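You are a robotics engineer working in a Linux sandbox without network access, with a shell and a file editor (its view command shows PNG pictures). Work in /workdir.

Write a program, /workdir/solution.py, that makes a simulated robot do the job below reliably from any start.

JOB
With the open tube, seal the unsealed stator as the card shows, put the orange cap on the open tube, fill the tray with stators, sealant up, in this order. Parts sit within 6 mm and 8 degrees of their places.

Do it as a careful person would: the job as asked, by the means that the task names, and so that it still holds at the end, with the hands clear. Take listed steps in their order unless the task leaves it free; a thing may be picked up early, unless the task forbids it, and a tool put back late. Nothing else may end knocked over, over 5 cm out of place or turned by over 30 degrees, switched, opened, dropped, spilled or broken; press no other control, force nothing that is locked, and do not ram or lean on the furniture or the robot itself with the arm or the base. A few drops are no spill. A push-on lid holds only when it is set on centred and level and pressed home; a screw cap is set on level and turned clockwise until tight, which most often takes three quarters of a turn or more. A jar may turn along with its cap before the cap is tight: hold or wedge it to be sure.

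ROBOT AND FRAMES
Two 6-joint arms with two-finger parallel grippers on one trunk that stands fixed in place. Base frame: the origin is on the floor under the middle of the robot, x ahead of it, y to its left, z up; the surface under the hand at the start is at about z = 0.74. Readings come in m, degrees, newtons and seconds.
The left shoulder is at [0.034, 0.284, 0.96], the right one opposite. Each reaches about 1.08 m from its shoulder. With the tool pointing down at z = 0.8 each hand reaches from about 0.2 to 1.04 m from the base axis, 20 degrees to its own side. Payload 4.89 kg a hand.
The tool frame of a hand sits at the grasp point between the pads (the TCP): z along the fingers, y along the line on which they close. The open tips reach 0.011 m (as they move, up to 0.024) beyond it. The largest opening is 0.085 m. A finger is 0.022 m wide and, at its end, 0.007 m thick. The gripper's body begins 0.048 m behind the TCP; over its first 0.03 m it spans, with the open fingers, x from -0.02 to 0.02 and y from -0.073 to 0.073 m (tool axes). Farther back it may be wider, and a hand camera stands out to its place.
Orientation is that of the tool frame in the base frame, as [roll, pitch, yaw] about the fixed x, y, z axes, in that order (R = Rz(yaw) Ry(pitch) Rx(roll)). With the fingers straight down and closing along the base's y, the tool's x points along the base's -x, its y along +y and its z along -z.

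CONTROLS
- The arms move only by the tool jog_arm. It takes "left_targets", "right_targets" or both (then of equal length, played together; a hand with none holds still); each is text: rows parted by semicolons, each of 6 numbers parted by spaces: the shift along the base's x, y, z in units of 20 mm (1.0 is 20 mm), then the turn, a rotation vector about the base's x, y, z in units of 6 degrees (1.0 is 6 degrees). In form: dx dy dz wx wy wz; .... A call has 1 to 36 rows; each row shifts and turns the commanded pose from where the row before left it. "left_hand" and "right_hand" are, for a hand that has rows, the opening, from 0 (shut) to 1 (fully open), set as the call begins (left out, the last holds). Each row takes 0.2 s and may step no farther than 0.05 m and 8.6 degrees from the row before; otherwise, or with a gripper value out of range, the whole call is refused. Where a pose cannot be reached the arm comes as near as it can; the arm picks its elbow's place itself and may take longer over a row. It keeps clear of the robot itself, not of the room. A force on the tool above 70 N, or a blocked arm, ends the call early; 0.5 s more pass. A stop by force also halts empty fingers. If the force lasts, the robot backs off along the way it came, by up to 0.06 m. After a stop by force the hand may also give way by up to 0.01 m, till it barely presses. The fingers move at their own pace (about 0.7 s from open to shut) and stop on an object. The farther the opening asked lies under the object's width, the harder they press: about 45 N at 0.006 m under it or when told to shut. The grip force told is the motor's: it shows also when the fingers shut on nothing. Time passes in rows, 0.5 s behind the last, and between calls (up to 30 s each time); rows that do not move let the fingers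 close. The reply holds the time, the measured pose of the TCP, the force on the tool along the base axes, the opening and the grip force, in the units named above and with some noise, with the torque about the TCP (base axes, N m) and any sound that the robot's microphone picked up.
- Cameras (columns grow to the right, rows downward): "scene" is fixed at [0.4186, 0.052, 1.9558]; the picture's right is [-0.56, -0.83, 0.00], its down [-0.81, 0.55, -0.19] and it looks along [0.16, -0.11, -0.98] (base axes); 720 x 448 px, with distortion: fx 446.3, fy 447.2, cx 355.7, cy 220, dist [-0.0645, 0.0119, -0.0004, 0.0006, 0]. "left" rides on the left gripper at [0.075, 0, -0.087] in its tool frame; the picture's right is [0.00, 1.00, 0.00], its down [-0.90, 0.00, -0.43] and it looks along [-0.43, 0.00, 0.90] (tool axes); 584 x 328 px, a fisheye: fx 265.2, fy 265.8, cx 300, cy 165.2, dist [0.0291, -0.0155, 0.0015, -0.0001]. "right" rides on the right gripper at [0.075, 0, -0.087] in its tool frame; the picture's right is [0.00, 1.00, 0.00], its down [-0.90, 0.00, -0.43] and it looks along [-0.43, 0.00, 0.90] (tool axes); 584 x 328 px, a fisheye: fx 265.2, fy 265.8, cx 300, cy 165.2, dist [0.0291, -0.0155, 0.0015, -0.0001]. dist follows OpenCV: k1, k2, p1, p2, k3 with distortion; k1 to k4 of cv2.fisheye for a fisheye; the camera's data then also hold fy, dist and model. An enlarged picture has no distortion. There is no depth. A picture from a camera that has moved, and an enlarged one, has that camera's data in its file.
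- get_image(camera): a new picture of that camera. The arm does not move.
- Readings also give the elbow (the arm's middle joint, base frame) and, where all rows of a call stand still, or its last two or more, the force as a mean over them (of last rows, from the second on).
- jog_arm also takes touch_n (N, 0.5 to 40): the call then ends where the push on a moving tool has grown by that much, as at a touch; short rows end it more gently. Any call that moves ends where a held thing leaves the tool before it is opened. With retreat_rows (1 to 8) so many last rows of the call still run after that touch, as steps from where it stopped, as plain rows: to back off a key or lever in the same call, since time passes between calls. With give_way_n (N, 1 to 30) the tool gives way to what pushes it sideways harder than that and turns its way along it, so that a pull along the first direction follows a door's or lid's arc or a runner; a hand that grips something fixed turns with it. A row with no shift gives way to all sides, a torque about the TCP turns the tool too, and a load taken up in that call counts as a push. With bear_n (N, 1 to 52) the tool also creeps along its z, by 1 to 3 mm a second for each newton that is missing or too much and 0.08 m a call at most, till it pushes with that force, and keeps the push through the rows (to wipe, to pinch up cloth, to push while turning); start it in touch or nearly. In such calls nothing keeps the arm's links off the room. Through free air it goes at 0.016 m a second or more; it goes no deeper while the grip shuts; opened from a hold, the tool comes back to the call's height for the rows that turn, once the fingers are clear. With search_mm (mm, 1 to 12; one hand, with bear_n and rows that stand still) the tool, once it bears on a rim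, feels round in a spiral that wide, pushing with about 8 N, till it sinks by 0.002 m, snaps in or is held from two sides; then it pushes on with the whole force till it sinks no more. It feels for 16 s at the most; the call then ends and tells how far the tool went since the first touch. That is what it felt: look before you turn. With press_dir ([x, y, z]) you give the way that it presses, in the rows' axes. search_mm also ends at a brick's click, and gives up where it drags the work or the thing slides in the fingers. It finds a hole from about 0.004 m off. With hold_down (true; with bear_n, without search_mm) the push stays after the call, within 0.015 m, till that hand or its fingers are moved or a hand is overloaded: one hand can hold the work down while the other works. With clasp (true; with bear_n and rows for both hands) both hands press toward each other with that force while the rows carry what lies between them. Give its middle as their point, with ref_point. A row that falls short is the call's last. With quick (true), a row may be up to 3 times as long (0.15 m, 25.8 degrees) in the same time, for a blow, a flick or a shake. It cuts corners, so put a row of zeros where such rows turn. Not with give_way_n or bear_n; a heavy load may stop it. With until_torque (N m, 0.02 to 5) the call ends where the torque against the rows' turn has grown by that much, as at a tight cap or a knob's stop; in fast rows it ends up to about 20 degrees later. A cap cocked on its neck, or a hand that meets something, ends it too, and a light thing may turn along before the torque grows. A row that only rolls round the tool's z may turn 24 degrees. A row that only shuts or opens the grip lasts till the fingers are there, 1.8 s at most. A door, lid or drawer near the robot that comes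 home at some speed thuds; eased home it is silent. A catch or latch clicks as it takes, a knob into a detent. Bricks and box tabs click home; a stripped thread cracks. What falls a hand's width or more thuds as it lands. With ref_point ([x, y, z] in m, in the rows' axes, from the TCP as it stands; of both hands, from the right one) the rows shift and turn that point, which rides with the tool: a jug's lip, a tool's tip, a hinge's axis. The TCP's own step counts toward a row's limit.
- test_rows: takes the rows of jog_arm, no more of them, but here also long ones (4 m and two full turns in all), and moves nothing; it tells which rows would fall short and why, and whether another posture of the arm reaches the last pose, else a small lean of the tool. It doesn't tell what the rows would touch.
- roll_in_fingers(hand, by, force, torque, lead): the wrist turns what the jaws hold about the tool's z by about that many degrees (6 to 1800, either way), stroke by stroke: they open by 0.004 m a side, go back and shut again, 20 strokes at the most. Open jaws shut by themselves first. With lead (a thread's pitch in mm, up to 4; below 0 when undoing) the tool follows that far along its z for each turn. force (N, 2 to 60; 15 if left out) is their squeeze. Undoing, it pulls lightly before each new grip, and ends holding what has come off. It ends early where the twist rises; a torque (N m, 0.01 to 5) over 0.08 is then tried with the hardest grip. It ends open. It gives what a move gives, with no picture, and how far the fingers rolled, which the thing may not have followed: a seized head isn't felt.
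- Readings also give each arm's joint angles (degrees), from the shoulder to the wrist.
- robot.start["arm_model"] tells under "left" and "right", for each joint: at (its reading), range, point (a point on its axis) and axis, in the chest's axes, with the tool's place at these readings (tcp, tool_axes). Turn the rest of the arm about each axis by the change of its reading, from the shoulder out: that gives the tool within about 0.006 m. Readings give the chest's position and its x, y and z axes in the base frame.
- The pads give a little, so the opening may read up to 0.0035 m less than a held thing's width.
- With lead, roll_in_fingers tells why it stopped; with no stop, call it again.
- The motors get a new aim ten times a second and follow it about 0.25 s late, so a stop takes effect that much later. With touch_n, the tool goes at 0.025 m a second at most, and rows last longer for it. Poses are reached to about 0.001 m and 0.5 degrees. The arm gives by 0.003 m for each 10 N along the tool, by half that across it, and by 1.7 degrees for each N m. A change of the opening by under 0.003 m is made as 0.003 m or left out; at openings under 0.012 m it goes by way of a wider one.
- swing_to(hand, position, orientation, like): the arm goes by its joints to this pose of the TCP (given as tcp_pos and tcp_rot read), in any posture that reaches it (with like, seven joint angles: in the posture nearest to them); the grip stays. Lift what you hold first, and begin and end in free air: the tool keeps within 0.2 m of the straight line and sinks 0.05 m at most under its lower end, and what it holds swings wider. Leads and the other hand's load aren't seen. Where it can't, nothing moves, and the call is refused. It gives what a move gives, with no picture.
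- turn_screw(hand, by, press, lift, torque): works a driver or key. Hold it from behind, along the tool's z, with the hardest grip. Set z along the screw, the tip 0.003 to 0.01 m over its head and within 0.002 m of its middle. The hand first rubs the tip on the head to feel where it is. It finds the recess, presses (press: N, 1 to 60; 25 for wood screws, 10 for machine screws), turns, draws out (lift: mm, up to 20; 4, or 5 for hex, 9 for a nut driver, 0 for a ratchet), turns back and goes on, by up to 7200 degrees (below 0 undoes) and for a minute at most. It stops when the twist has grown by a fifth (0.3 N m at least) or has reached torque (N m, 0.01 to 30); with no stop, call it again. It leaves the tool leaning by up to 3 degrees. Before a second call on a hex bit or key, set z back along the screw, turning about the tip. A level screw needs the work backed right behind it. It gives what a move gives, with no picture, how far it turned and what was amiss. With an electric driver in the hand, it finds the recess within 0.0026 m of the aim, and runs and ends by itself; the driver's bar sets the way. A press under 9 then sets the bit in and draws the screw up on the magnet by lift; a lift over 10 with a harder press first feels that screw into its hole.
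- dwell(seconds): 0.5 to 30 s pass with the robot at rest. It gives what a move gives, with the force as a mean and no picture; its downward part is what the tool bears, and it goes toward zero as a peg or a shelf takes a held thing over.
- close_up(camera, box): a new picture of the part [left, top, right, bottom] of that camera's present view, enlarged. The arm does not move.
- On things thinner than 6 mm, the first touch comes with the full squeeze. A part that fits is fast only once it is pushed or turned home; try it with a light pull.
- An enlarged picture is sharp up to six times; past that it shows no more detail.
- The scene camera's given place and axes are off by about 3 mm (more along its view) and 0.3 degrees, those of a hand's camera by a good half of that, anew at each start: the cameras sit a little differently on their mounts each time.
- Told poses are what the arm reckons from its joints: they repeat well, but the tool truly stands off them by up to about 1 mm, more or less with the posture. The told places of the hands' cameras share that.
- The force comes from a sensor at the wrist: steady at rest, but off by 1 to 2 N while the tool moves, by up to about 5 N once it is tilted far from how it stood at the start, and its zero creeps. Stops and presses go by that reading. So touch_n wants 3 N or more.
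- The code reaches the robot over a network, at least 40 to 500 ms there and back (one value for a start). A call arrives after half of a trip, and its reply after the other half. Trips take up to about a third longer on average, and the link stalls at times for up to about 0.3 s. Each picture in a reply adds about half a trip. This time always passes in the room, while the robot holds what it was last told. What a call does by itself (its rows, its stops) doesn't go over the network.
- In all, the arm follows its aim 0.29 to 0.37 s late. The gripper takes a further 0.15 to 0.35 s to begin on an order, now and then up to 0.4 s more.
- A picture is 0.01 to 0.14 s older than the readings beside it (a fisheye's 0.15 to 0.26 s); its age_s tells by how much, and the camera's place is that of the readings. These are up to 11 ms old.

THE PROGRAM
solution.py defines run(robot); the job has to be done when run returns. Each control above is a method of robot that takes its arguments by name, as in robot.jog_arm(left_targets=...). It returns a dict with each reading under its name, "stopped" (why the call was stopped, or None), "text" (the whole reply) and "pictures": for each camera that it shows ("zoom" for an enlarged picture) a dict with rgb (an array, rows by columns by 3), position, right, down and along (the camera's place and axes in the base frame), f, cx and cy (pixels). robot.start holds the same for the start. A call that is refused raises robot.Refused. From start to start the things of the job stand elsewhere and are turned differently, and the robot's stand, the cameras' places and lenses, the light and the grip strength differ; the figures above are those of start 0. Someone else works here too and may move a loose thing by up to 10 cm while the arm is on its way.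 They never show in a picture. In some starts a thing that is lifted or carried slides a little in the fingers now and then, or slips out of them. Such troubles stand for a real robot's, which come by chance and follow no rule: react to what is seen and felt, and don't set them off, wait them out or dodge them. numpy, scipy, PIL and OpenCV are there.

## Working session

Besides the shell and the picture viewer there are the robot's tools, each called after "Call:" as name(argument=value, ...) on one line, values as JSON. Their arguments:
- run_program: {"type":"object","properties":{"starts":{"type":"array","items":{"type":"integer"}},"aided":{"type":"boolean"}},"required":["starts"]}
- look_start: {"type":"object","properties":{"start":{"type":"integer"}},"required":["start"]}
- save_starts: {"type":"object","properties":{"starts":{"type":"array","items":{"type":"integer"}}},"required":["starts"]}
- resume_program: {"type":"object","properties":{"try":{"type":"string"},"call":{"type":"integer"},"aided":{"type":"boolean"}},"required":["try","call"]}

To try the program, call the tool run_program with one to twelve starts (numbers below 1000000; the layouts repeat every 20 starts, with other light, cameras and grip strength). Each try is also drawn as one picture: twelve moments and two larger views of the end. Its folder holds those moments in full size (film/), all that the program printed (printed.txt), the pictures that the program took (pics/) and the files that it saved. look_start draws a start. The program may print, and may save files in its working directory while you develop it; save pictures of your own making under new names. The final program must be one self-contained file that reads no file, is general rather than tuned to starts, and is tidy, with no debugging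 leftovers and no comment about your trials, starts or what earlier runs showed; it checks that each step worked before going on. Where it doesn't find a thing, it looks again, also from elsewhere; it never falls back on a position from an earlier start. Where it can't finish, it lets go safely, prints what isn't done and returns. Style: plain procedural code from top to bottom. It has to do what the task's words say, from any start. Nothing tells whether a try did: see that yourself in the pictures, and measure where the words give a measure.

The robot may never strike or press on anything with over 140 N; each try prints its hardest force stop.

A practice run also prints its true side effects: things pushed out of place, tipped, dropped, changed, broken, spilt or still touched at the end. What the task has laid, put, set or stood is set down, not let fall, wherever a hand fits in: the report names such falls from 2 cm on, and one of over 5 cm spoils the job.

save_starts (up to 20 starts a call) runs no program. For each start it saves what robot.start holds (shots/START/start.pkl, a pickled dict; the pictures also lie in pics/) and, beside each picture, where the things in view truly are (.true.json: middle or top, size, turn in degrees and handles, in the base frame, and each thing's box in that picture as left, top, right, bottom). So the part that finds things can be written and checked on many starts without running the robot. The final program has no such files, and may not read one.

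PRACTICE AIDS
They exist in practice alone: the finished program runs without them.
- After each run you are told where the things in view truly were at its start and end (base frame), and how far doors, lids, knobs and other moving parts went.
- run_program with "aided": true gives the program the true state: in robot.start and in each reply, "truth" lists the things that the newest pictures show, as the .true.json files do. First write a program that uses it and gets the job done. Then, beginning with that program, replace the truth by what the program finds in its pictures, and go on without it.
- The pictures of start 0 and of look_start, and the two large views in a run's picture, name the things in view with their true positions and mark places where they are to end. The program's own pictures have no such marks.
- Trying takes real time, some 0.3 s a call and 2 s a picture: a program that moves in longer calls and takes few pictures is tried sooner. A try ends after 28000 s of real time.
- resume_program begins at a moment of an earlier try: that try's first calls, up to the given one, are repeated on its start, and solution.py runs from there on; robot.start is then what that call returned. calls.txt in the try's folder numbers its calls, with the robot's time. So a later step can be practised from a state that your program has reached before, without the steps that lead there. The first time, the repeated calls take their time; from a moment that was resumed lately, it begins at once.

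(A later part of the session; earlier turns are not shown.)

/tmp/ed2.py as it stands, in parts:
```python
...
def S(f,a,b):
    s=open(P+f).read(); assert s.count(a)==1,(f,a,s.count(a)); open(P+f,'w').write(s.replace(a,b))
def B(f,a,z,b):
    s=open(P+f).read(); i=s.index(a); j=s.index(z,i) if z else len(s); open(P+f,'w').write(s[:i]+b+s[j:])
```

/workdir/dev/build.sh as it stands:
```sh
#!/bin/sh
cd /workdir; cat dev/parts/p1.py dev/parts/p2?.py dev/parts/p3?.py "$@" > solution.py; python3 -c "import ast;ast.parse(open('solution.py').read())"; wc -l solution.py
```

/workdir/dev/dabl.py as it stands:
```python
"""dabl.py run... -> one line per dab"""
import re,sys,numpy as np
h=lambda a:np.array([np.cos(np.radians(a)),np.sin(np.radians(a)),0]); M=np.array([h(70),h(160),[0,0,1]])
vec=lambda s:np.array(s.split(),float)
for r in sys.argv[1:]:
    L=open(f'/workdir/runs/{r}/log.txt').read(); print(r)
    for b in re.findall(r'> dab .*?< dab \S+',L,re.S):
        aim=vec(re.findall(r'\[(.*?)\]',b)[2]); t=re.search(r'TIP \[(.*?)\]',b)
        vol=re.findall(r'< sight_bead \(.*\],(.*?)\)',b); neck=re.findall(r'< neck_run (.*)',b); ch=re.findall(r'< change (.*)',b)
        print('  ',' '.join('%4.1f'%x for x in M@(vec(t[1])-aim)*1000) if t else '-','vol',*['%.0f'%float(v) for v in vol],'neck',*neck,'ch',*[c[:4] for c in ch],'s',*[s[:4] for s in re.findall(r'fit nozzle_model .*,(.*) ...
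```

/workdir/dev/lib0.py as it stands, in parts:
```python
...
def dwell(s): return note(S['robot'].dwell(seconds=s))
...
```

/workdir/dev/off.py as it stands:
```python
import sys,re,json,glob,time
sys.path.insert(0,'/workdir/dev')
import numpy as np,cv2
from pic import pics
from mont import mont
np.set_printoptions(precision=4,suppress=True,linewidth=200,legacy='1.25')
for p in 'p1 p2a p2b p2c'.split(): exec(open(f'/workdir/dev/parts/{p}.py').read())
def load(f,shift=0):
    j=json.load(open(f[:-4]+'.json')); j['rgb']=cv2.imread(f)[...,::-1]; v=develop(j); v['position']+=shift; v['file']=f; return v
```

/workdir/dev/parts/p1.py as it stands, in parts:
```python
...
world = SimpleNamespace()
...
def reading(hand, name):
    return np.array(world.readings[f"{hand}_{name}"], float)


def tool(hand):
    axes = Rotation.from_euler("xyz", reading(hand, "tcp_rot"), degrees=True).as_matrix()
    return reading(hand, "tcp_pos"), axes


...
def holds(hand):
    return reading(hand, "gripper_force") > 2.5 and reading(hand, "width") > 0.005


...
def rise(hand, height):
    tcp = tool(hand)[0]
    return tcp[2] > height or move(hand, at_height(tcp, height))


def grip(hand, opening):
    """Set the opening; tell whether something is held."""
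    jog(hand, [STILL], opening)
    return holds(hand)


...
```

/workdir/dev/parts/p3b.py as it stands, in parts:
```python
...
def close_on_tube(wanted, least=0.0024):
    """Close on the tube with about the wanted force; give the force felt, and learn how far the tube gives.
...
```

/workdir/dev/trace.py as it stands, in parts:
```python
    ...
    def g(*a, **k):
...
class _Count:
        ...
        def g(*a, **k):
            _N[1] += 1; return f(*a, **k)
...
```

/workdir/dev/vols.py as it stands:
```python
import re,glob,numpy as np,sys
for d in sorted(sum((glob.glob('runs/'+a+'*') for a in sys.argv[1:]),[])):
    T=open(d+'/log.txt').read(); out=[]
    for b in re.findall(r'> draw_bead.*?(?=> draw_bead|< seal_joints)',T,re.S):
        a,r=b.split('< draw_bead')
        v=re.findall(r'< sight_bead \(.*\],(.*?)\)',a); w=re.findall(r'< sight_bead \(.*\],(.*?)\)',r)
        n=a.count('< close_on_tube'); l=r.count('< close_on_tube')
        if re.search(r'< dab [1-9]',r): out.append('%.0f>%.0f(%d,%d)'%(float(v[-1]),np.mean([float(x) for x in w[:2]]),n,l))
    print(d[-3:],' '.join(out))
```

```bash
cd /workdir; python3 dev/vols.py 076; python3 dev/dabl.py $(ls runs | grep ^076); cat runs/076*/printed.txt
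```

```text
125 55>52(5,1) 69>63(3,1) 53>53(2,1) 57>57(2,1) 86>79(2,1) 51>48(3,1) 56>53(3,1) 67>63(2,1)
128 65>60(4,1) 54>54(2,1) 53>57(1,1) 53>49(2,1) 53>47(2,1) 53>52(2,1) 58>55(2,1) 52>51(2,1)
132 69>67(4,2) 53>46(2,1) 58>56(2,1) 57>48(1,1) 60>62(0,5) 54>49(0,1) 54>62(2,4) 72>70(3,1)
137 69>113(3,6) 51>57(3,3) 62>94(3,4) 68>123(3,6) 56>64(4,5) 138>139(0,1) 55>107(2,4) 56>69(4,3)
140 54>45(3,1) 57>57(1,1) 63>62(2,1) 79>72(2,2) 88>58(4,2) 54>49(3,1) 52>49(0,1) 76>56(2,1)
143 58>75(2,4) 71>65(5,2) 52>52(4,2) 54>58(3,2) 67>58(3,2) 53>56(3,2) 58>65(3,2) 72>72(4,2)
076_start125
   -0.0  0.3  0.3 vol 49 54 3 neck 36 36.1 36.2 ch 0.75 s 0.66 0.67 46.11
   -0.2  0.2  0.3 vol 62 64 3 neck 35.9 36 35.9 ch 0.82 s 0.65 0.68 59.15
   -0.3 -0.6  0.2 vol 53 52 4 neck 36.2 36.5 36 ch 0.95 s 0.68 0.68 49.34
    0.7 -0.1  0.0 vol 55 58 3 neck 36.2 36.2 36 ch 0.94 s 0.67 0.68 52.01
    0.4 -0.3  0.2 vol 80 79 4 neck 36.1 36.3 36.1 ch 0.82 s 0.68 0.67 76.09
   -0.2  0.0  0.0 vol 45 51 3 neck 36.4 36.9 36.4 ch 0.90 s 0.68 0.68 41.8
   -0.4 -0.4  0.1 vol 51 56 4 neck 36.1 36.1 36.4 ch 0.78 s 0.68 0.67 47.38
    0.4 -0.3 -0.2 vol 63 63 3 neck 36.2 36 36.2 ch 0.82 s 0.67 0.68 59.01
076_start128
    0.2  0.1  0.4 vol 58 62 3 neck 36.2 36.2 35.9 ch 0.76 s 0.67 0.66 54.98
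   -0.3  0.2  0.2 vol 52 55 5 neck 36.5 36.8 36.5 ch 0.83 s 0.67 0.67 46.89
    0.7 -0.1 -0.5 vol 53 60 3 neck 36.3 36.1 36 ch 0.90 s 0.66 0.66 50.06
    0.6 -0.1 -0.2 vol 46 52 3 neck 36.7 36.5 36.3 ch 0.90 s 0.67 0.66 43.06
   -0.1 -0.0  0.0 vol 44 49 3 neck 36.6 36.3 36.3 ch 0.65 s 0.66 0.66 41.21
   -0.4  0.2 -0.6 vol 51 53 3 neck 36.4 36.4 36.3 ch 0.63 s 0.66 0.66 47.39
    0.6  0.1 -0.3 vol 52 59 3 neck 36.4 36.4 36.2 ch 0.75 s 0.66 0.65 48.16
   -0.1 -0.5 -0.4 vol 48 53 4 neck 36.4 36.6 36.2 ch 0.80 s 0.66 0.66 44.66
076_start132
   -0.1  0.2 -0.8 vol 66 67 4 neck 35.9 35.5 35.4 ch 0.88 s 0.68 0.68 61.72
    0.1  0.0  0.2 vol 45 47 3 neck 35.9 36.1 35.7 ch 0.82 s 0.65 0.67 42.02
    0.7 -0.1 -0.2 vol 56 55 3 neck 35.6 35.5 35.5 ch 0.92 s 0.65 0.67 52.98
   -0.3  0.4  0.5 vol 47 48 4 neck 35.8 35.8 35.4 ch 0.97 s 0.64 0.67 43.42
   - vol 59 57 neck 36 ch s 0.67 None
   -0.1  0.3  0.3 vol 62 62 3 neck 35.8 35.4 35.6 ch 0.85 s 0.67 0.67 58.66
   - vol 45 47 neck 36 ch s 0.68 None
    0.3  0.1 -0.3 vol 49 48 4 neck 36.2 35.8 35.5 ch 0.79 s 0.68 0.67 44.91
   -0.2  0.2  0.1 vol 61 63 5 neck 36 35.9 35.7 ch 0.82 s 0.68 0.67 55.48
    0.3 -0.1 -0.3 vol 69 71 4 neck 36 36.2 35.9 ch 0.86 s 0.68 0.68 65.27
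076_start137
   -0.0 -0.5  0.4 vol 108 117 4 neck 36.2 36.6 36.4 ch 0.74 s 0.69 0.68 104.8
    0.0 -0.3  0.3 vol 56 58 4 neck 36.3 36.2 36.6 ch 0.88 s 0.69 0.68 52.01
    0.3 -0.3  1.0 vol 89 99 3 neck 36.1 35.6 35.9 ch 0.92 s 0.69 0.68 85.32
    0.1 -0.7  0.5 vol 118 128 3 neck 36.1 35.7 35.8 ch 0.91 s 0.68 0.68 114.7
    0.3  0.2 -0.2 vol 64 64 3 neck 36.3 36.6 36.2 ch 0.50 s 0.69 0.68 61.06
   - vol 130 138 neck 35.9 ch s 0.68 None
   -0.4 -0.1 -0.4 vol 137 140 4 neck 36.5 36.6 36.5 ch 0.86 s 0.69 0.68 133
    0.6 -0.2  0.0 vol 108 107 3 neck 36.3 36.1 36 ch 0.78 s 0.69 0.68 104.9
    0.2 -0.2  0.0 vol 66 71 3 neck 36.2 36.3 35.9 ch 0.84 s 0.68 0.68 62.65
076_start140
    0.7 -0.4  0.1 vol 45 46 3 neck 36.4 36.7 36.6 ch 0.71 s 0.67 0.67 41.09
   - vol neck ch s 0
    0.2  0.2  0.8 vol 58 56 3 neck 36.3 36.1 35.6 ch 0.78 s 0.67 0.67 54.15
    0.5  0.3 -0.1 vol 61 62 4 neck 36.2 36.6 36.4 ch 0.92 s 0.66 0.67 57.08
   -0.1  0.7  0.1 vol 73 72 5 neck 36.3 36.6 36.3 ch 0.95 s 0.67 0.67 68.48
    0.7 -0.3 -0.5 vol 59 58 3 neck 36.1 36.1 35.8 ch 0.73 s 0.67 0.67 55.93
   -0.1  0.1  0.1 vol 47 51 3 neck 36.1 35.9 35.6 ch 0.84 s 0.66 0.66 43.53
   - vol 49 45 neck 36.3 ch s 0.67 None
   -0.1 -0.6  0.1 vol 51 47 5 neck 36.3 36.2 36.1 ch 0.79 s 0.66 0.67 46.01
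    0.1 -0.3 -0.2 vol 55 56 4 neck 36.5 36.7 36.4 ch 0.74 s 0.67 0.67 51.73
076_start143
    0.0 -0.4 -0.3 vol 74 76 3 neck 35.8 35.7 35.6 ch 0.80 s 0.65 0.66 70.57
   -0.1 -0.1  0.3 vol 64 66 3 neck 35.9 36 36 ch 0.81 s 0.66 0.66 61.31
    0.3  0.1  0.6 vol 50 54 4 neck 36.3 35.9 35.9 ch 0.97 s 0.67 0.66 45.96
   -0.3 -0.2 -0.2 vol 55 61 3 neck 36.2 36.3 36.4 ch 0.95 s 0.67 0.66 52.16
    0.3 -0.1  0.2 vol 56 59 3 neck 36.2 35.5 35.6 ch 0.80 s 0.67 0.65 53.05
   -0.2 -0.2  0.8 vol 54 58 11 neck 36.3 36.8 36.4 ch 0.76 s 0.67 0.66 42.72
   -0.1 -0.1 -0.4 vol 63 67 3 neck 36.1 35.8 35.6 ch 0.78 s 0.67 0.66 59.67
   -0.3  0.4  0.2 vol 69 74 3 neck 36.1 36.1 35.8 ch 0.88 s 0.67 0.66 65.77
```

```bash
cd /workdir; cat > dev/seq.py <<'EOF'
import re,glob,numpy as np,sys
for k in sys.argv[1:]:
    T=open(f'runs/{k}/log.txt').read()
    out=[];mode='P'
    for l in T.split('\n'):
        if '> draw_bead' in l: mode='P'; out.append('\n')
        if '> lift_tube' in l: mode='L'
        m=re.search(r'grip l (0.02\d+) w(\S+) g(\S+)',l)
        if m: out.append('%s%.1f/%.1f:%.1f'%(mode,float(m[1])*1000,float(m[2])*1000,float(m[3])))
        m=re.search(r'< sight_bead \(.*\],(.*?)\)',l)
        if m: out.append('v%.0f'%float(m[1]))
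    print(k,' '.join(out))
EOF
python3 dev/seq.py 076_start137 076_start143 076_start132; for k in 132 137 140; do echo $k; awk '/> dab/{s=1} /< dab/{s=0} s&&/fit stator/' runs/076_start$k/log.txt | cut -c1-120 | awk '{print $5,$6,$7,$8,$9}' | paste -sd'|'; done
```

```text
076_start137 
 v5 P26.0/29.0:16.6 v38 P26.3/29.0:12.1 v49 P26.4/29.0:14.8 v69 L26.9/29.0:11.0 L26.7/29.0:12.5 L26.8/29.0:13.4 L26.9/29.0:10.8 L26.9/29.0:12.9 L26.9/29.7:9.3 v108 v117 v4 
 v4 v3 P26.3/29.0:12.9 v20 P26.2/29.0:12.1 v28 P25.8/29.0:14.5 v51 L27.3/29.0:9.6 L26.7/29.0:10.0 L26.8/29.0:9.6 v56 v58 v4 
 v5 P26.2/29.0:14.8 v30 P26.2/29.0:11.7 v36 P26.0/29.0:14.6 v62 L26.6/29.0:13.4 L26.7/29.0:10.3 L26.8/29.0:12.5 L26.9/29.0:9.0 v89 v99 v3 
 v4 P26.3/29.0:13.6 v22 P26.3/29.0:12.2 v27 P26.0/29.0:17.2 v68 L26.6/29.0:13.8 L26.7/29.0:11.6 L26.8/29.0:12.9 L26.9/29.0:10.9 L26.9/29.0:10.1 L26.9/29.0:9.6 v118 v128 v3 
 v3 P26.4/28.7:12.1 v11 P26.1/28.7:12.0 v21 P25.9/28.7:14.6 v40 P26.0/28.7:11.6 v56 L26.6/28.7:10.5 L26.4/28.7:12.1 L26.5/28.7:10.6 L26.6/29.0:11.1 L26.9/28.7:9.1 v64 v64 v3 
 v5 P26.3/29.0:12.6 v14 P26.3/29.0:16.3 v40 P26.4/29.0:13.4 v58 L26.6/29.0:13.8 L26.7/29.0:13.3 L26.8/29.0:12.4 L26.9/29.0:12.8 L26.9/29.0:10.9 L26.9/29.0:13.6 L26.9/29.0:10.4 L26.9/29.7:9.4 v130 v138 
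 v138 L27.3/29.0:6.9 v137 v140 v4 
 v3 P26.2/29.0:14.7 v21 P26.2/29.0:16.4 v55 L26.6/29.0:13.2 L26.7/29.0:12.9 L26.8/29.0:13.0 L26.9/29.0:9.1 v108 v107 v3 
 v5 P26.3/29.0:14.4 v28 v28 P26.3/28.7:11.7 v36 P26.1/28.7:12.0 v43 P26.0/28.7:14.0 v56 L26.6/29.0:10.4 L26.7/29.0:11.8 L26.8/29.0:9.5 v66 v71 v3
076_start143 
 v5 P26.0/29.1:13.6 v21 P25.9/29.1:15.9 v58 L26.9/29.1:9.7 L26.8/29.1:12.8 L26.9/29.1:11.8 L27.0/29.1:8.9 v74 v76 v3 
 v4 v3 P26.4/29.1:11.0 v7 P26.1/29.1:11.2 v9 P25.7/29.1:16.0 v42 P26.1/29.1:11.2 v45 P25.9/29.1:13.0 v71 L26.7/29.1:10.0 L26.8/29.1:8.5 v64 v66 v3 
 v4 P26.0/29.1:12.9 v17 P25.9/29.1:14.3 v35 P25.9/29.1:15.0 v48 P26.1/29.1:11.5 v52 L26.7/29.1:9.6 L26.8/29.1:9.4 v50 v54 v4 
 v4 v4 P25.9/29.1:15.1 v25 P25.9/29.1:14.8 v49 P26.2/29.1:11.3 v54 L26.7/29.1:11.5 L26.8/29.1:9.2 v55 v61 v3 
 v4 P26.1/29.1:12.4 v17 P25.9/29.1:13.0 v33 P25.8/29.1:15.1 v67 L26.7/29.1:9.4 L26.8/29.1:9.3 v56 v59 v3 
 v4 P26.1/29.1:13.1 v20 P26.0/29.1:11.1 v27 v27 P25.7/29.1:15.8 v53 L26.7/29.1:9.7 L26.8/29.1:9.0 v54 v58 v11 
 v10 P26.0/29.1:15.3 v37 P26.1/29.1:11.1 v45 P26.0/29.1:13.4 v58 L26.7/29.1:9.5 L26.8/29.1:8.8 v63 v67 v3 
 v4 v3 P26.0/29.1:12.8 v22 P25.8/29.1:15.3 v45 P26.1/29.1:11.5 v47 P26.0/29.1:14.7 v72 L26.7/29.1:9.4 L26.8/29.1:8.4 v69 v74 v3
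076_start132 
 v3 P26.0/29.3:12.1 v12 P25.8/29.3:14.4 v44 P26.2/29.3:12.7 v45 P26.1/29.3:13.7 v69 v69 L26.9/29.3:10.2 L27.0/29.3:6.2 v66 v67 v4 
 v4 P25.6/28.8:12.8 v22 P25.5/28.8:17.2 v53 L26.9/29.3:7.3 v45 v47 v3 
 v3 P25.5/28.8:16.5 v36 v33 P25.6/29.3:17.8 v58 L26.9/29.3:7.1 v56 v55 v3 
 v4 P25.2/28.8:19.3 v57 L26.9/29.3:6.6 v47 v48 v4 
 v4 v4 P25.1/28.8:18.8 v39 P25.5/28.8:17.3 v59 L26.9/29.3:7.1 v59 v57 
 v60 L26.9/29.3:10.6 L27.0/29.3:10.4 L27.1/29.3:10.1 L27.2/29.3:10.2 L27.2/29.5:9.0 v62 v62 v3 
 v4 P26.2/29.3:14.8 v27 v23 P26.0/29.3:14.9 v45 P26.2/29.3:12.4 v51 L27.1/29.3:6.0 v45 v47 
 v54 L26.9/29.3:7.2 v49 v48 v4 
 v3 P25.3/29.3:18.6 v37 P25.7/29.3:15.1 v54 L26.9/29.3:10.7 L27.0/29.3:10.6 L27.1/29.3:9.9 L27.2/29.3:9.7 v61 v63 v5 
 v6 P26.4/29.3:12.4 v15 P26.2/29.3:12.3 v21 v21 P25.8/29.3:17.3 v72 L26.9/29.3:7.1 v69 v71 v4
132
([ 0.433 -0.2053 0.74 -145.0426|([ 0.433 -0.2056 0.74 -145.5522|([ 0.4326 -0.2056 0.74 -144.9006|([ 0.4323 -0.206 0.74 -144.7843|([ 0.4322 -0.206 0.74 -144.5214|([ 0.4324 -0.2062 0.74 -144.5357|([ 0.4319 -0.2078 0.74 -145.2962|([ 0.4319 -0.2077 0.74 -145.0883|([ 0.4321 -0.2079 0.74 -145.5097|([ 0.4324 -0.2074 0.74 -145.8361
137
([ 0.4355 0.0037 0.74 -18.2408|([ 0.4355 0.0039 0.74 -18.1205|([ 0.4353 0.0037 0.74 -17.6378|([ 0.4353 0.0032 0.74 -18.5579|([ 0.4351 0.0032 0.74 -18.5283|([ 0.435 0.0029 0.74 -18.5651|([ 0.435 0.0033 0.74 -18.5576|([ 0.4349 0.0035 0.74 -18.5478|([ 0.4346 0.0033 0.74 -18.5296
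140
([ 0.4406 -0.1896 0.74 -22.2576|([ 0.4409 -0.1896 0.74 -22.197|([ 0.4406 -0.1895 0.74 -22.2706|([ 0.4405 -0.1895 0.74 -22.2581|([ 0.4407 -0.1896 0.74 -21.9038|([ 0.4403 -0.1903 0.74 -21.6138|([ 0.4402 -0.1907 0.74 -22.4042|([ 0.4406 -0.1902 0.74 -21.8264|([ 0.441 -0.1904 0.74 -22.1119
```

```bash
cd /workdir; head -30 dev/grips.py dev/lifts.py | cut -c1-200; wc -c runs/0[0-3]*/printed.txt | awk '$1>300' | paste -sd' ' | fold -w 220; grep -B12 -A6 "grip l 0.0279 w0.0280" runs/030*/log.txt | cut -c1-160
```

```text
==> dev/grips.py <==
import re,sys
for r in sys.argv[1:]:
    print(r);out=[]
    for l in open(r+'/log.txt'):
        if '> fill_tray' in l: break
        m=re.search(r'grip l 0\.(0[12]\d+) w0\.(\d+) g([\d.]+)',l)
        if m: out.append('%.1f/%.1f/%s'%(int(m[1])/10,int(m[2])/10,m[3]))
        m=re.search(r'bead_volume ([\d.]+)',l)
        if m: out.append('[%d]'%float(m[1]))
        m=re.search(r'< change ([\d.]+)',l)
        if m: out.append('c%.2f'%float(m[1]))
        if 'DATA' in l and 'True' in l: out.append('BAD')
        if '> dab' in l: out.append('D')
        if '> cap_tube' in l: out.append('CAP')
        if '< dab' in l: out.append(l.split()[-1][0]+'\n')
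    print(' '.join(out))

==> dev/lifts.py <==
import sys,re,glob
out=[]
for f in sum((sorted(glob.glob(f'/workdir/runs/{p}_start*/log.txt')) for p in sys.argv[1:]),[]):
    L=open(f).read().split('\n'); cur=None; R=[]
    for l in L:
        if '> lift_tube' in l: cur=dict(g=None,t=None,slip='',inl=True); R.append(cur)
        m=re.search(r'^ *([\d.]+) .*grip l \S+ w\S+ g([\d.]+)',l)
        if m and cur and cur['inl']: cur['g']=float(m.group(2)); cur['t']=float(m.group(1))
        if '< lift_tube' in l: cur['inl']=False
        if 'left the tool' in l and 'left hand' in l and cur: cur['slip']='!%.1fs'%(float(l.split()[0])-cur['t'])
        if '< lay_tube' in l or 'fill_tray' in l: cur=None
    print(f.split('/')[-2],' '.join('%.1f%s'%(r['g'],r['slip']) for r in R if r['g'] is not None))
  595 runs/002_start0/printed.txt  2392 runs/003_start0/printed.txt  1505 runs/004_start0/printed.txt  2104 runs/005_start0/printed.txt  2442 runs/006_start1/printed.txt  1755 runs/007_start1/printed.txt   786 runs/008_s
tart1/printed.txt  1121 runs/009_start1/printed.txt   933 runs/010_start1/printed.txt   763 runs/011_start1/printed.txt   694 runs/013_start1/printed.txt   742 runs/014_start1/printed.txt   879 runs/019_start1/printed.tx
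t   903 runs/020_start1/printed.txt   939 runs/021_start1/printed.txt   638 runs/022_start0/printed.txt   631 runs/022_start2/printed.txt   915 runs/022_start3/printed.txt  1363 runs/023_start1/printed.txt  2132 runs/024
_start1/printed.txt  2480 runs/025_start1/printed.txt  2850 runs/026_start0/printed.txt  1829 runs/031_start0/printed.txt   823 runs/032_start0/printed.txt  1279 runs/033_start0/printed.txt  1126 runs/034_start0/printed.
txt   569 runs/035_start2/printed.txt 36836 total
runs/030_start0/log.txt-  73.9 #36    fit nozzle_model ([ 0.4246 -0.0984  0.7593  0.0446  0.993  -0.1098],0.6623)
runs/030_start0/log.txt-  73.9 #36    < bead_volume 2.855
runs/030_start0/log.txt-  75.9 #37    grip l 0.0261 w0.0293 g13.6
runs/030_start0/log.txt-  75.9 #37    < close_on_tube 13.6
runs/030_start0/log.txt-  77.3 #38    grip l 0.0360 w0.0360 g0.0
runs/030_start0/log.txt-  77.3 #39    fit nozzle_model ([ 0.4243 -0.0988  0.7593  0.0453  0.9924 -0.1146],0.6643)
runs/030_start0/log.txt-  77.3 #39    < bead_volume 26.1
runs/030_start0/log.txt-  77.3 #39   < draw_bead None
runs/030_start0/log.txt-  77.3 #39   > lift_tube ()
runs/030_start0/log.txt-  79.3 #40    grip l 0.0276 w0.0293 g8.7
runs/030_start0/log.txt-  79.3 #40    < close_on_tube 8.7
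runs/030_start0/log.txt-  80.8 #41    grip l 0.0360 w0.0364 g0.0
runs/030_start0/log.txt:  82.2 #42    grip l 0.0279 w0.0280 g39.9
runs/030_start0/log.txt-  82.2 #42    < close_on_tube 39.9
runs/030_start0/log.txt-  83.5 #43    grip l 0.0360 w0.0364 g0.1
runs/030_start0/log.txt-  85.0 #44    grip l 0.0299 w0.0304 g0.0
runs/030_start0/log.txt-  85.0 #44    < close_on_tube 0.0
runs/030_start0/log.txt-  86.2 #45    grip l 0.0360 w0.0364 g0.1
runs/030_start0/log.txt-  87.7 #46    grip l 0.0289 w0.0293 g0.0
```

```bash
cd /workdir; for k in 137 143 132; do grep -m1 "> lift_tube" runs/076_start$k/log.txt; done; cat > dev/x_sweep.py <<'EOF'

def run(robot):
    world.robot, world.readings = robot, robot.dwell(seconds=0.5)
    for o in np.arange(27.0, 28.35, 0.15):
        out = []
        for k in range(6):
            grip("left", 0.036 if k < 3 else 0.033)
            grip("left", o / 1000)
            out.append('%.1f:%.1f' % (reading("left", "width") * 1000, reading("left", "gripper_force")))
            if reading("left", "gripper_force") > 25: break
        print('%.2f' % o, *out)
        if reading("left", "gripper_force") > 25: break
EOF
dev/build.sh dev/x_sweep.py
```

```text
 110.3 #47   > lift_tube ()
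 113.0 #46   > lift_tube ()
 148.0 #65   > lift_tube ()
1223 solution.py
```

Call:
resume_program(try="076_start137", call=47)

```text
start 137: the program ran to its end; ended at 280 s after 121 calls; force stops 0; side effects: batch tube broken; picture: runs/077_start137/film.png
truly, at the start (base frame, m): open tube middle [0.437, 0.172, 0.75], turned -84.0 degrees; unsealed stator middle [0.436, 0.004, 0.753], turned -18.0 degrees; taped stator middle [0.451, 0.345, 0.753], turned 137.0 degrees; taped stator middle [0.658, 0.316, 0.753], turned -82.0 degrees; taped stator middle [0.848, 0.336, 0.753], turned -28.0 degrees; taped stator middle [0.454, 0.496, 0.753], turned -71.0 degrees; taped stator middle [0.614, 0.478, 0.753], turned -30.0 degrees; taped stator middle [0.737, 0.521, 0.753], turned 76.0 degrees; taped stator middle [0.758, -0.31, 0.753], turned 52.0 degrees; taped stator middle [0.606, -0.294, 0.753], turned -56.0 degrees; taped stator middle [0.596, -0.465, 0.753], turned 108.0 degrees; taped stator middle [0.484, -0.476, 0.753], turned -173.0 degrees; taped stator middle [0.455, -0.233, 0.753], turned -102.0 degrees; orange cap middle [0.448, -0.135, 0.76], turned -88.0 degrees; batch stator tray middle [0.71, 0.02, 0.758], turned 0.0 degrees
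truly, at the end (base frame, m): open tube middle [0.437, 0.168, 0.75], turned -84.0 degrees; unsealed stator middle [0.436, 0.004, 0.753], turned -18.0 degrees; taped stator middle [0.451, 0.345, 0.753], turned 137.0 degrees; taped stator middle [0.658, 0.316, 0.753], turned -82.0 degrees; taped stator middle [0.848, 0.336, 0.753], turned -28.0 degrees; taped stator middle [0.454, 0.496, 0.753], turned -71.0 degrees; taped stator middle [0.614, 0.478, 0.753], turned -30.0 degrees; taped stator middle [0.737, 0.521, 0.753], turned 76.0 degrees; taped stator middle [0.758, -0.31, 0.753], turned 52.0 degrees; taped stator middle [0.606, -0.294, 0.753], turned -56.0 degrees; taped stator middle [0.596, -0.465, 0.753], turned 108.0 degrees; taped stator middle [0.484, -0.476, 0.753], turned -173.0 degrees; taped stator middle [0.455, -0.233, 0.753], turned -102.0 degrees; orange cap middle [0.448, -0.135, 0.76], turned -88.0 degrees; batch stator tray middle [0.71, 0.02, 0.758], turned 0.0 degrees
27.00 29.0:10.2 29.0:10.1 29.0:10.1 29.0:12.1 29.7:10.3 29.7:9.0
27.15 29.7:10.0 29.7:9.5 29.7:10.2 29.7:10.1 29.7:9.7 29.7:10.5
27.30 29.7:9.5 29.7:10.0 29.7:9.7 29.7:9.3 29.7:9.2 29.7:11.7
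27.45 29.7:10.5 29.7:10.7 29.7:9.2 29.7:9.8 29.7:9.7 29.7:9.3
27.60 29.7:9.6 29.7:9.9 29.7:9.2 29.7:9.0 29.7:9.9 29.7:8.6
27.75 29.7:8.8 29.7:8.8 29.7:9.0 29.7:9.5 29.7:10.3 29.7:9.7
27.90 30.1:5.8 30.8:0.0 28.3:0.0 28.3:0.1 28.3:0.0 28.3:0.0
28.05 28.3:0.0 28.3:0.0 28.3:0.1 28.3:0.0 28.3:0.0 28.3:0.1
28.20 28.3:0.0 28.3:0.0 28.3:0.1 28.3:0.0 28.3:0.0 28.3:0.1
28.35 28.3:0.1 28.3:0.1 28.3:0.0 28.3:0.0 28.3:0.0 28.3:0.1
```

```bash
cd /workdir; cat runs/077*/printed.txt
```

```text
27.00 29.0:10.2 29.0:10.1 29.0:10.1 29.0:12.1 29.7:10.3 29.7:9.0
27.15 29.7:10.0 29.7:9.5 29.7:10.2 29.7:10.1 29.7:9.7 29.7:10.5
27.30 29.7:9.5 29.7:10.0 29.7:9.7 29.7:9.3 29.7:9.2 29.7:11.7
27.45 29.7:10.5 29.7:10.7 29.7:9.2 29.7:9.8 29.7:9.7 29.7:9.3
27.60 29.7:9.6 29.7:9.9 29.7:9.2 29.7:9.0 29.7:9.9 29.7:8.6
27.75 29.7:8.8 29.7:8.8 29.7:9.0 29.7:9.5 29.7:10.3 29.7:9.7
27.90 30.1:5.8 30.8:0.0 28.3:0.0 28.3:0.1 28.3:0.0 28.3:0.0
28.05 28.3:0.0 28.3:0.0 28.3:0.1 28.3:0.0 28.3:0.0 28.3:0.1
28.20 28.3:0.0 28.3:0.0 28.3:0.1 28.3:0.0 28.3:0.0 28.3:0.1
28.35 28.3:0.1 28.3:0.1 28.3:0.0 28.3:0.0 28.3:0.0 28.3:0.1
```

```bash
cd /workdir; cat > /tmp/g6.py <<'EOF'
import re,glob,numpy as np,sys
R=[];W=[]
for d in sorted(sum((glob.glob('runs/'+a+'*') for a in sys.argv[1:]),[])):
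    T=open(d+'/log.txt').read()
    for m in re.finditer(r'> dab .*?< dab (\S+)',T,re.S):
        b=m[0]; v=re.findall(r'< sight_bead \(.*\],(.*?)\)',b)
        nx=re.search(r'< sight_bead \(.*\],(.*?)\)',T[m.end():]); g=[float(x) for x in re.findall(r'move l .* g(\S+)',b)]
        if len(v)==3 and nx and min(g)>2: R.append((np.mean(g),float(v[2]),float(nx[1]),int(d[-3:])))
    P=T.split('> cap_tube')[0]
    m=np.array(re.findall(r'grip l (\S+) w(\S+) g(\S+)\n[^\n]*< close_on_tube',P),float); m=m[(m[:,2]>2.5)&(m[:,2]<25)]
    A=np.c_[np.ones(len(m)),m[:,2]-10,np.arange(len(m))/len(m)]; s=np.linalg.lstsq(A,m[:,1]*1000,rcond=None)[0]; W.append(s)
    print(d[-3:],s.round(2),'maxopen-w10 %.2f'%((m[:,0]*1000-(s[0]+s[2]*A[:,2])).max()),end=' | ')
print(); print(np.mean(W,0),np.std(W,0))
R=np.array(R); R=R[np.argsort(-R[:,0])]
print(' | '.join('%.1f %d>%d (%d)'%tuple(r) for r in R[:45]))
EOF
python3 /tmp/g6.py 063 070 073 076
```

```text
116 [ 2.939e+01 -2.000e-02 -1.900e-01] maxopen-w10 -3.01 | 117 [29.19  0.   -0.35] maxopen-w10 -2.16 | 119 [29.  0.  0.] maxopen-w10 -2.50 | 121 [29.38 -0.04 -0.34] maxopen-w10 -3.22 | 123 [ 2.943e+01 -2.000e-02 -1.010e+00] maxopen-w10 -3.06 | 124 [ 2.939e+01 -2.000e-02 -9.000e-02] maxopen-w10 -3.59 | 125 [ 2.924e+01 -2.000e-02 -8.000e-02] maxopen-w10 -2.68 | 126 [29.27 -0.03 -0.23] maxopen-w10 -2.20 | 127 [29.3  -0.    0.04] maxopen-w10 -2.21 | 128 [ 2.903e+01 -2.000e-02 -4.900e-01] maxopen-w10 -2.20 | 129 [ 2.948e+01 -2.000e-02 -2.500e-01] maxopen-w10 -3.53 | 130 [29.46 -0.05 -0.42] maxopen-w10 -3.66 | 131 [29.3  0.  -0. ] maxopen-w10 -3.50 | 132 [ 2.932e+01 -2.000e-02 -1.200e-01] maxopen-w10 -2.00 | 133 [29.1  0.   0. ] maxopen-w10 -2.50 | 134 [29.41 -0.04 -0.21] maxopen-w10 -2.06 | 135 [ 2.924e+01 -1.000e-02 -9.000e-02] maxopen-w10 -2.36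 | 136 [ 2.909e+01 -2.000e-02  2.300e-01] maxopen-w10 -3.27 | 137 [28.89 -0.05  0.14] maxopen-w10 -2.01 | 138 [ 2.911e+01 -2.000e-02  1.500e-01] maxopen-w10 -2.73 | 139 [ 2.914e+01 -2.000e-02  3.000e-02] maxopen-w10 -2.76 | 140 [29.28 -0.04  0.04] maxopen-w10 -2.58 | 141 [29. -0.  0.] maxopen-w10 -2.30 | 142 [ 2.917e+01 -2.000e-02 -1.110e+00] maxopen-w10 -2.28 | 143 [29.1  0.   0. ] maxopen-w10 -2.20 | 125 [29.25 -0.   -0.05] maxopen-w10 -2.53 | 128 [ 2.924e+01 -2.000e-02 -6.600e-01] maxopen-w10 -2.11 | 132 [29.2  -0.03  0.17] maxopen-w10 -2.09 | 137 [ 2.905e+01 -1.000e-02 -1.100e-01] maxopen-w10 -1.66 | 140 [ 2.933e+01 -2.000e-02 -7.000e-02] maxopen-w10 -2.47 | 143 [29.1 -0.  -0. ] maxopen-w10 -2.10 | 
[ 2.92219496e+01 -1.80898300e-02 -1.64297255e-01] [0.14819085 0.0146252  0.30519166]
10.7 9>20 (137) | 10.1 8>8 (137) | 10.1 3>3 (137) | 9.9 3>3 (117) | 9.9 3>4 (117) | 9.8 3>3 (137) | 9.8 5>5 (132) | 9.7 4>3 (137) | 9.6 4>3 (140) | 9.6 2>3 (142) | 9.6 2>3 (143) | 9.6 3>3 (137) | 9.6 3>3 (137) | 9.6 3>4 (137) | 9.6 3>3 (117) | 9.5 15>15 (127) | 9.5 4>3 (137) | 9.5 4>3 (143) | 9.3 4>3 (127) | 9.3 3>3 (134) | 9.3 7>8 (141) | 9.3 3>4 (140) | 9.2 2>3 (137) | 9.2 3>3 (141) | 9.2 3>4 (137) | 9.2 4>4 (137) | 9.2 4>3 (140) | 9.1 2>3 (117) | 9.1 3>3 (135) | 9.1 3>3 (135) | 9.1 3>3 (143) | 9.0 5>3 (140) | 9.0 3>4 (117) | 9.0 3>3 (127) | 9.0 3>4 (125) | 9.0 3>4 (143) | 8.9 3>3 (127) | 8.9 3>3 (133) | 8.9 2>4 (137) | 8.9 2>3 (132) | 8.9 3>3 (133) | 8.9 3>3 (143) | 8.9 3>2 (117) | 8.8 10>10 (143) | 8.8 4>5 (127)
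```

```bash
cd /workdir; cat > /tmp/e3.py <<'EOF'
exec(open('/tmp/ed2.py').read())
S('p1.py','(20.6, -33.9, 25.7), (20.6, 38.8, 25.7)','(20.6, -33.9, 26.0), (20.6, 38.8, 26.0)')
S('p1.py','(20.6, 60.8, 25.7)','(20.6, 60.8, 26.0)')
B('p3b.py','def close_on_tube','def lay_tube','''def close_on_tube(wanted):
    """Close on the tube with about the wanted force; give the force felt, and learn how far the tube gives.

    The jaws would dent it on their way to an opening just under its width, so they are always asked for less.
    """
    opening = world.girth - max(0.001 + wanted * world.give, 0.0021)
    grip("left", opening)
    force = reading("left", "gripper_force")
    if 2.5 < force < 25:
        world.girth = (world.girth + reading("left", "width")) / 2
        world.give = 0.3 * world.give + 0.7 * (world.girth - opening - 0.001) / force
    else:
        world.girth = max(world.girth - 0.001, 0.027)
    return force


def lift_tube():
    """Lift the straddled tube in a grip too light to make it flow; tell whether it is held."""
    for attempt in range(10):
        if 5 < close_on_tube(7.5) < 10 + 0.1 * attempt:
            return rise("left", tool("left")[0][2] + 0.03) and holds("left")
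        grip("left", 0.036)
    return False


''')
EOF
python3 /tmp/e3.py; python3 dev/mklook.py 076_start132 076_start137
```

```text
1222 solution.py
076_start132 391
076_start137 416
```

Call:
resume_program(try="076_start132", call=391)

```text
start 132: the program ran to its end; ended at 656 s after 7 calls; force stops 0; side effects: none; picture: runs/078_start132/film.png
truly, at the start (base frame, m): open tube middle [0.426, 0.008, 0.75], turned -89.0 degrees; unsealed stator middle [0.433, -0.204, 0.753], turned -146.0 degrees; taped stator middle [0.462, 0.21, 0.753], turned -66.0 degrees; taped stator middle [0.594, 0.183, 0.753], turned -100.0 degrees; taped stator middle [0.827, 0.177, 0.753], turned 31.0 degrees; taped stator middle [0.457, 0.391, 0.753], turned -16.0 degrees; taped stator middle [0.6, 0.323, 0.753], turned -106.0 degrees; taped stator middle [0.885, 0.314, 0.753], turned -88.0 degrees; taped stator middle [0.471, -0.491, 0.753], turned 171.0 degrees; taped stator middle [0.588, -0.482, 0.753], turned 18.0 degrees; taped stator middle [0.727, -0.421, 0.753], turned -7.0 degrees; taped stator middle [0.453, -0.638, 0.753], turned -162.0 degrees; taped stator middle [0.692, -0.609, 0.753], turned 164.0 degrees; orange cap middle [0.409, -0.299, 0.76], turned -93.0 degrees; batch stator tray middle [0.71, -0.13, 0.758], turned 0.0 degrees
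truly, at the end (base frame, m): open tube middle [0.425, 0.006, 0.75], turned -89.0 degrees; unsealed stator middle [0.433, -0.206, 0.753], turned -146.0 degrees; taped stator middle [0.462, 0.21, 0.753], turned -66.0 degrees; taped stator middle [0.594, 0.183, 0.753], turned -100.0 degrees; taped stator middle [0.827, 0.177, 0.753], turned 31.0 degrees; taped stator middle [0.457, 0.391, 0.753], turned -16.0 degrees; taped stator middle [0.6, 0.323, 0.753], turned -106.0 degrees; taped stator middle [0.885, 0.314, 0.753], turned -88.0 degrees; taped stator middle [0.471, -0.491, 0.753], turned 171.0 degrees; taped stator middle [0.588, -0.482, 0.753], turned 18.0 degrees; taped stator middle [0.727, -0.421, 0.753], turned -7.0 degrees; taped stator middle [0.453, -0.638, 0.753], turned -162.0 degrees; taped stator middle [0.692, -0.609, 0.753], turned 164.0 degrees; orange cap middle [0.409, -0.299, 0.76], turned -93.0 degrees; batch stator tray middle [0.71, -0.13, 0.758], turned 0.0 degrees
```

Call:
resume_program(try="076_start132", call=391)

```text
start 132: the program ran to its end; ended at 656 s after 7 calls; force stops 0; side effects: none; picture: runs/079_start132/film.png
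truly, at the start (base frame, m): open tube middle [0.426, 0.008, 0.75], turned -89.0 degrees; unsealed stator middle [0.433, -0.204, 0.753], turned -146.0 degrees; taped stator middle [0.462, 0.21, 0.753], turned -66.0 degrees; taped stator middle [0.594, 0.183, 0.753], turned -100.0 degrees; taped stator middle [0.827, 0.177, 0.753], turned 31.0 degrees; taped stator middle [0.457, 0.391, 0.753], turned -16.0 degrees; taped stator middle [0.6, 0.323, 0.753], turned -106.0 degrees; taped stator middle [0.885, 0.314, 0.753], turned -88.0 degrees; taped stator middle [0.471, -0.491, 0.753], turned 171.0 degrees; taped stator middle [0.588, -0.482, 0.753], turned 18.0 degrees; taped stator middle [0.727, -0.421, 0.753], turned -7.0 degrees; taped stator middle [0.453, -0.638, 0.753], turned -162.0 degrees; taped stator middle [0.692, -0.609, 0.753], turned 164.0 degrees; orange cap middle [0.409, -0.299, 0.76], turned -93.0 degrees; batch stator tray middle [0.71, -0.13, 0.758], turned 0.0 degrees
truly, at the end (base frame, m): open tube middle [0.425, 0.006, 0.75], turned -89.0 degrees; unsealed stator middle [0.433, -0.206, 0.753], turned -146.0 degrees; taped stator middle [0.462, 0.21, 0.753], turned -66.0 degrees; taped stator middle [0.594, 0.183, 0.753], turned -100.0 degrees; taped stator middle [0.827, 0.177, 0.753], turned 31.0 degrees; taped stator middle [0.457, 0.391, 0.753], turned -16.0 degrees; taped stator middle [0.6, 0.323, 0.753], turned -106.0 degrees; taped stator middle [0.885, 0.314, 0.753], turned -88.0 degrees; taped stator middle [0.471, -0.491, 0.753], turned 171.0 degrees; taped stator middle [0.588, -0.482, 0.753], turned 18.0 degrees; taped stator middle [0.727, -0.421, 0.753], turned -7.0 degrees; taped stator middle [0.453, -0.638, 0.753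], turned -162.0 degrees; taped stator middle [0.692, -0.609, 0.753], turned 164.0 degrees; orange cap middle [0.409, -0.299, 0.76], turned -93.0 degrees; batch stator tray middle [0.71, -0.13, 0.758], turned 0.0 degrees
```

```bash
cd /workdir; C=1 S=700 python3 dev/beads.py $(ls runs | tail -1); dev/build.sh dev/trace.py
```

```text
1261 solution.py
```

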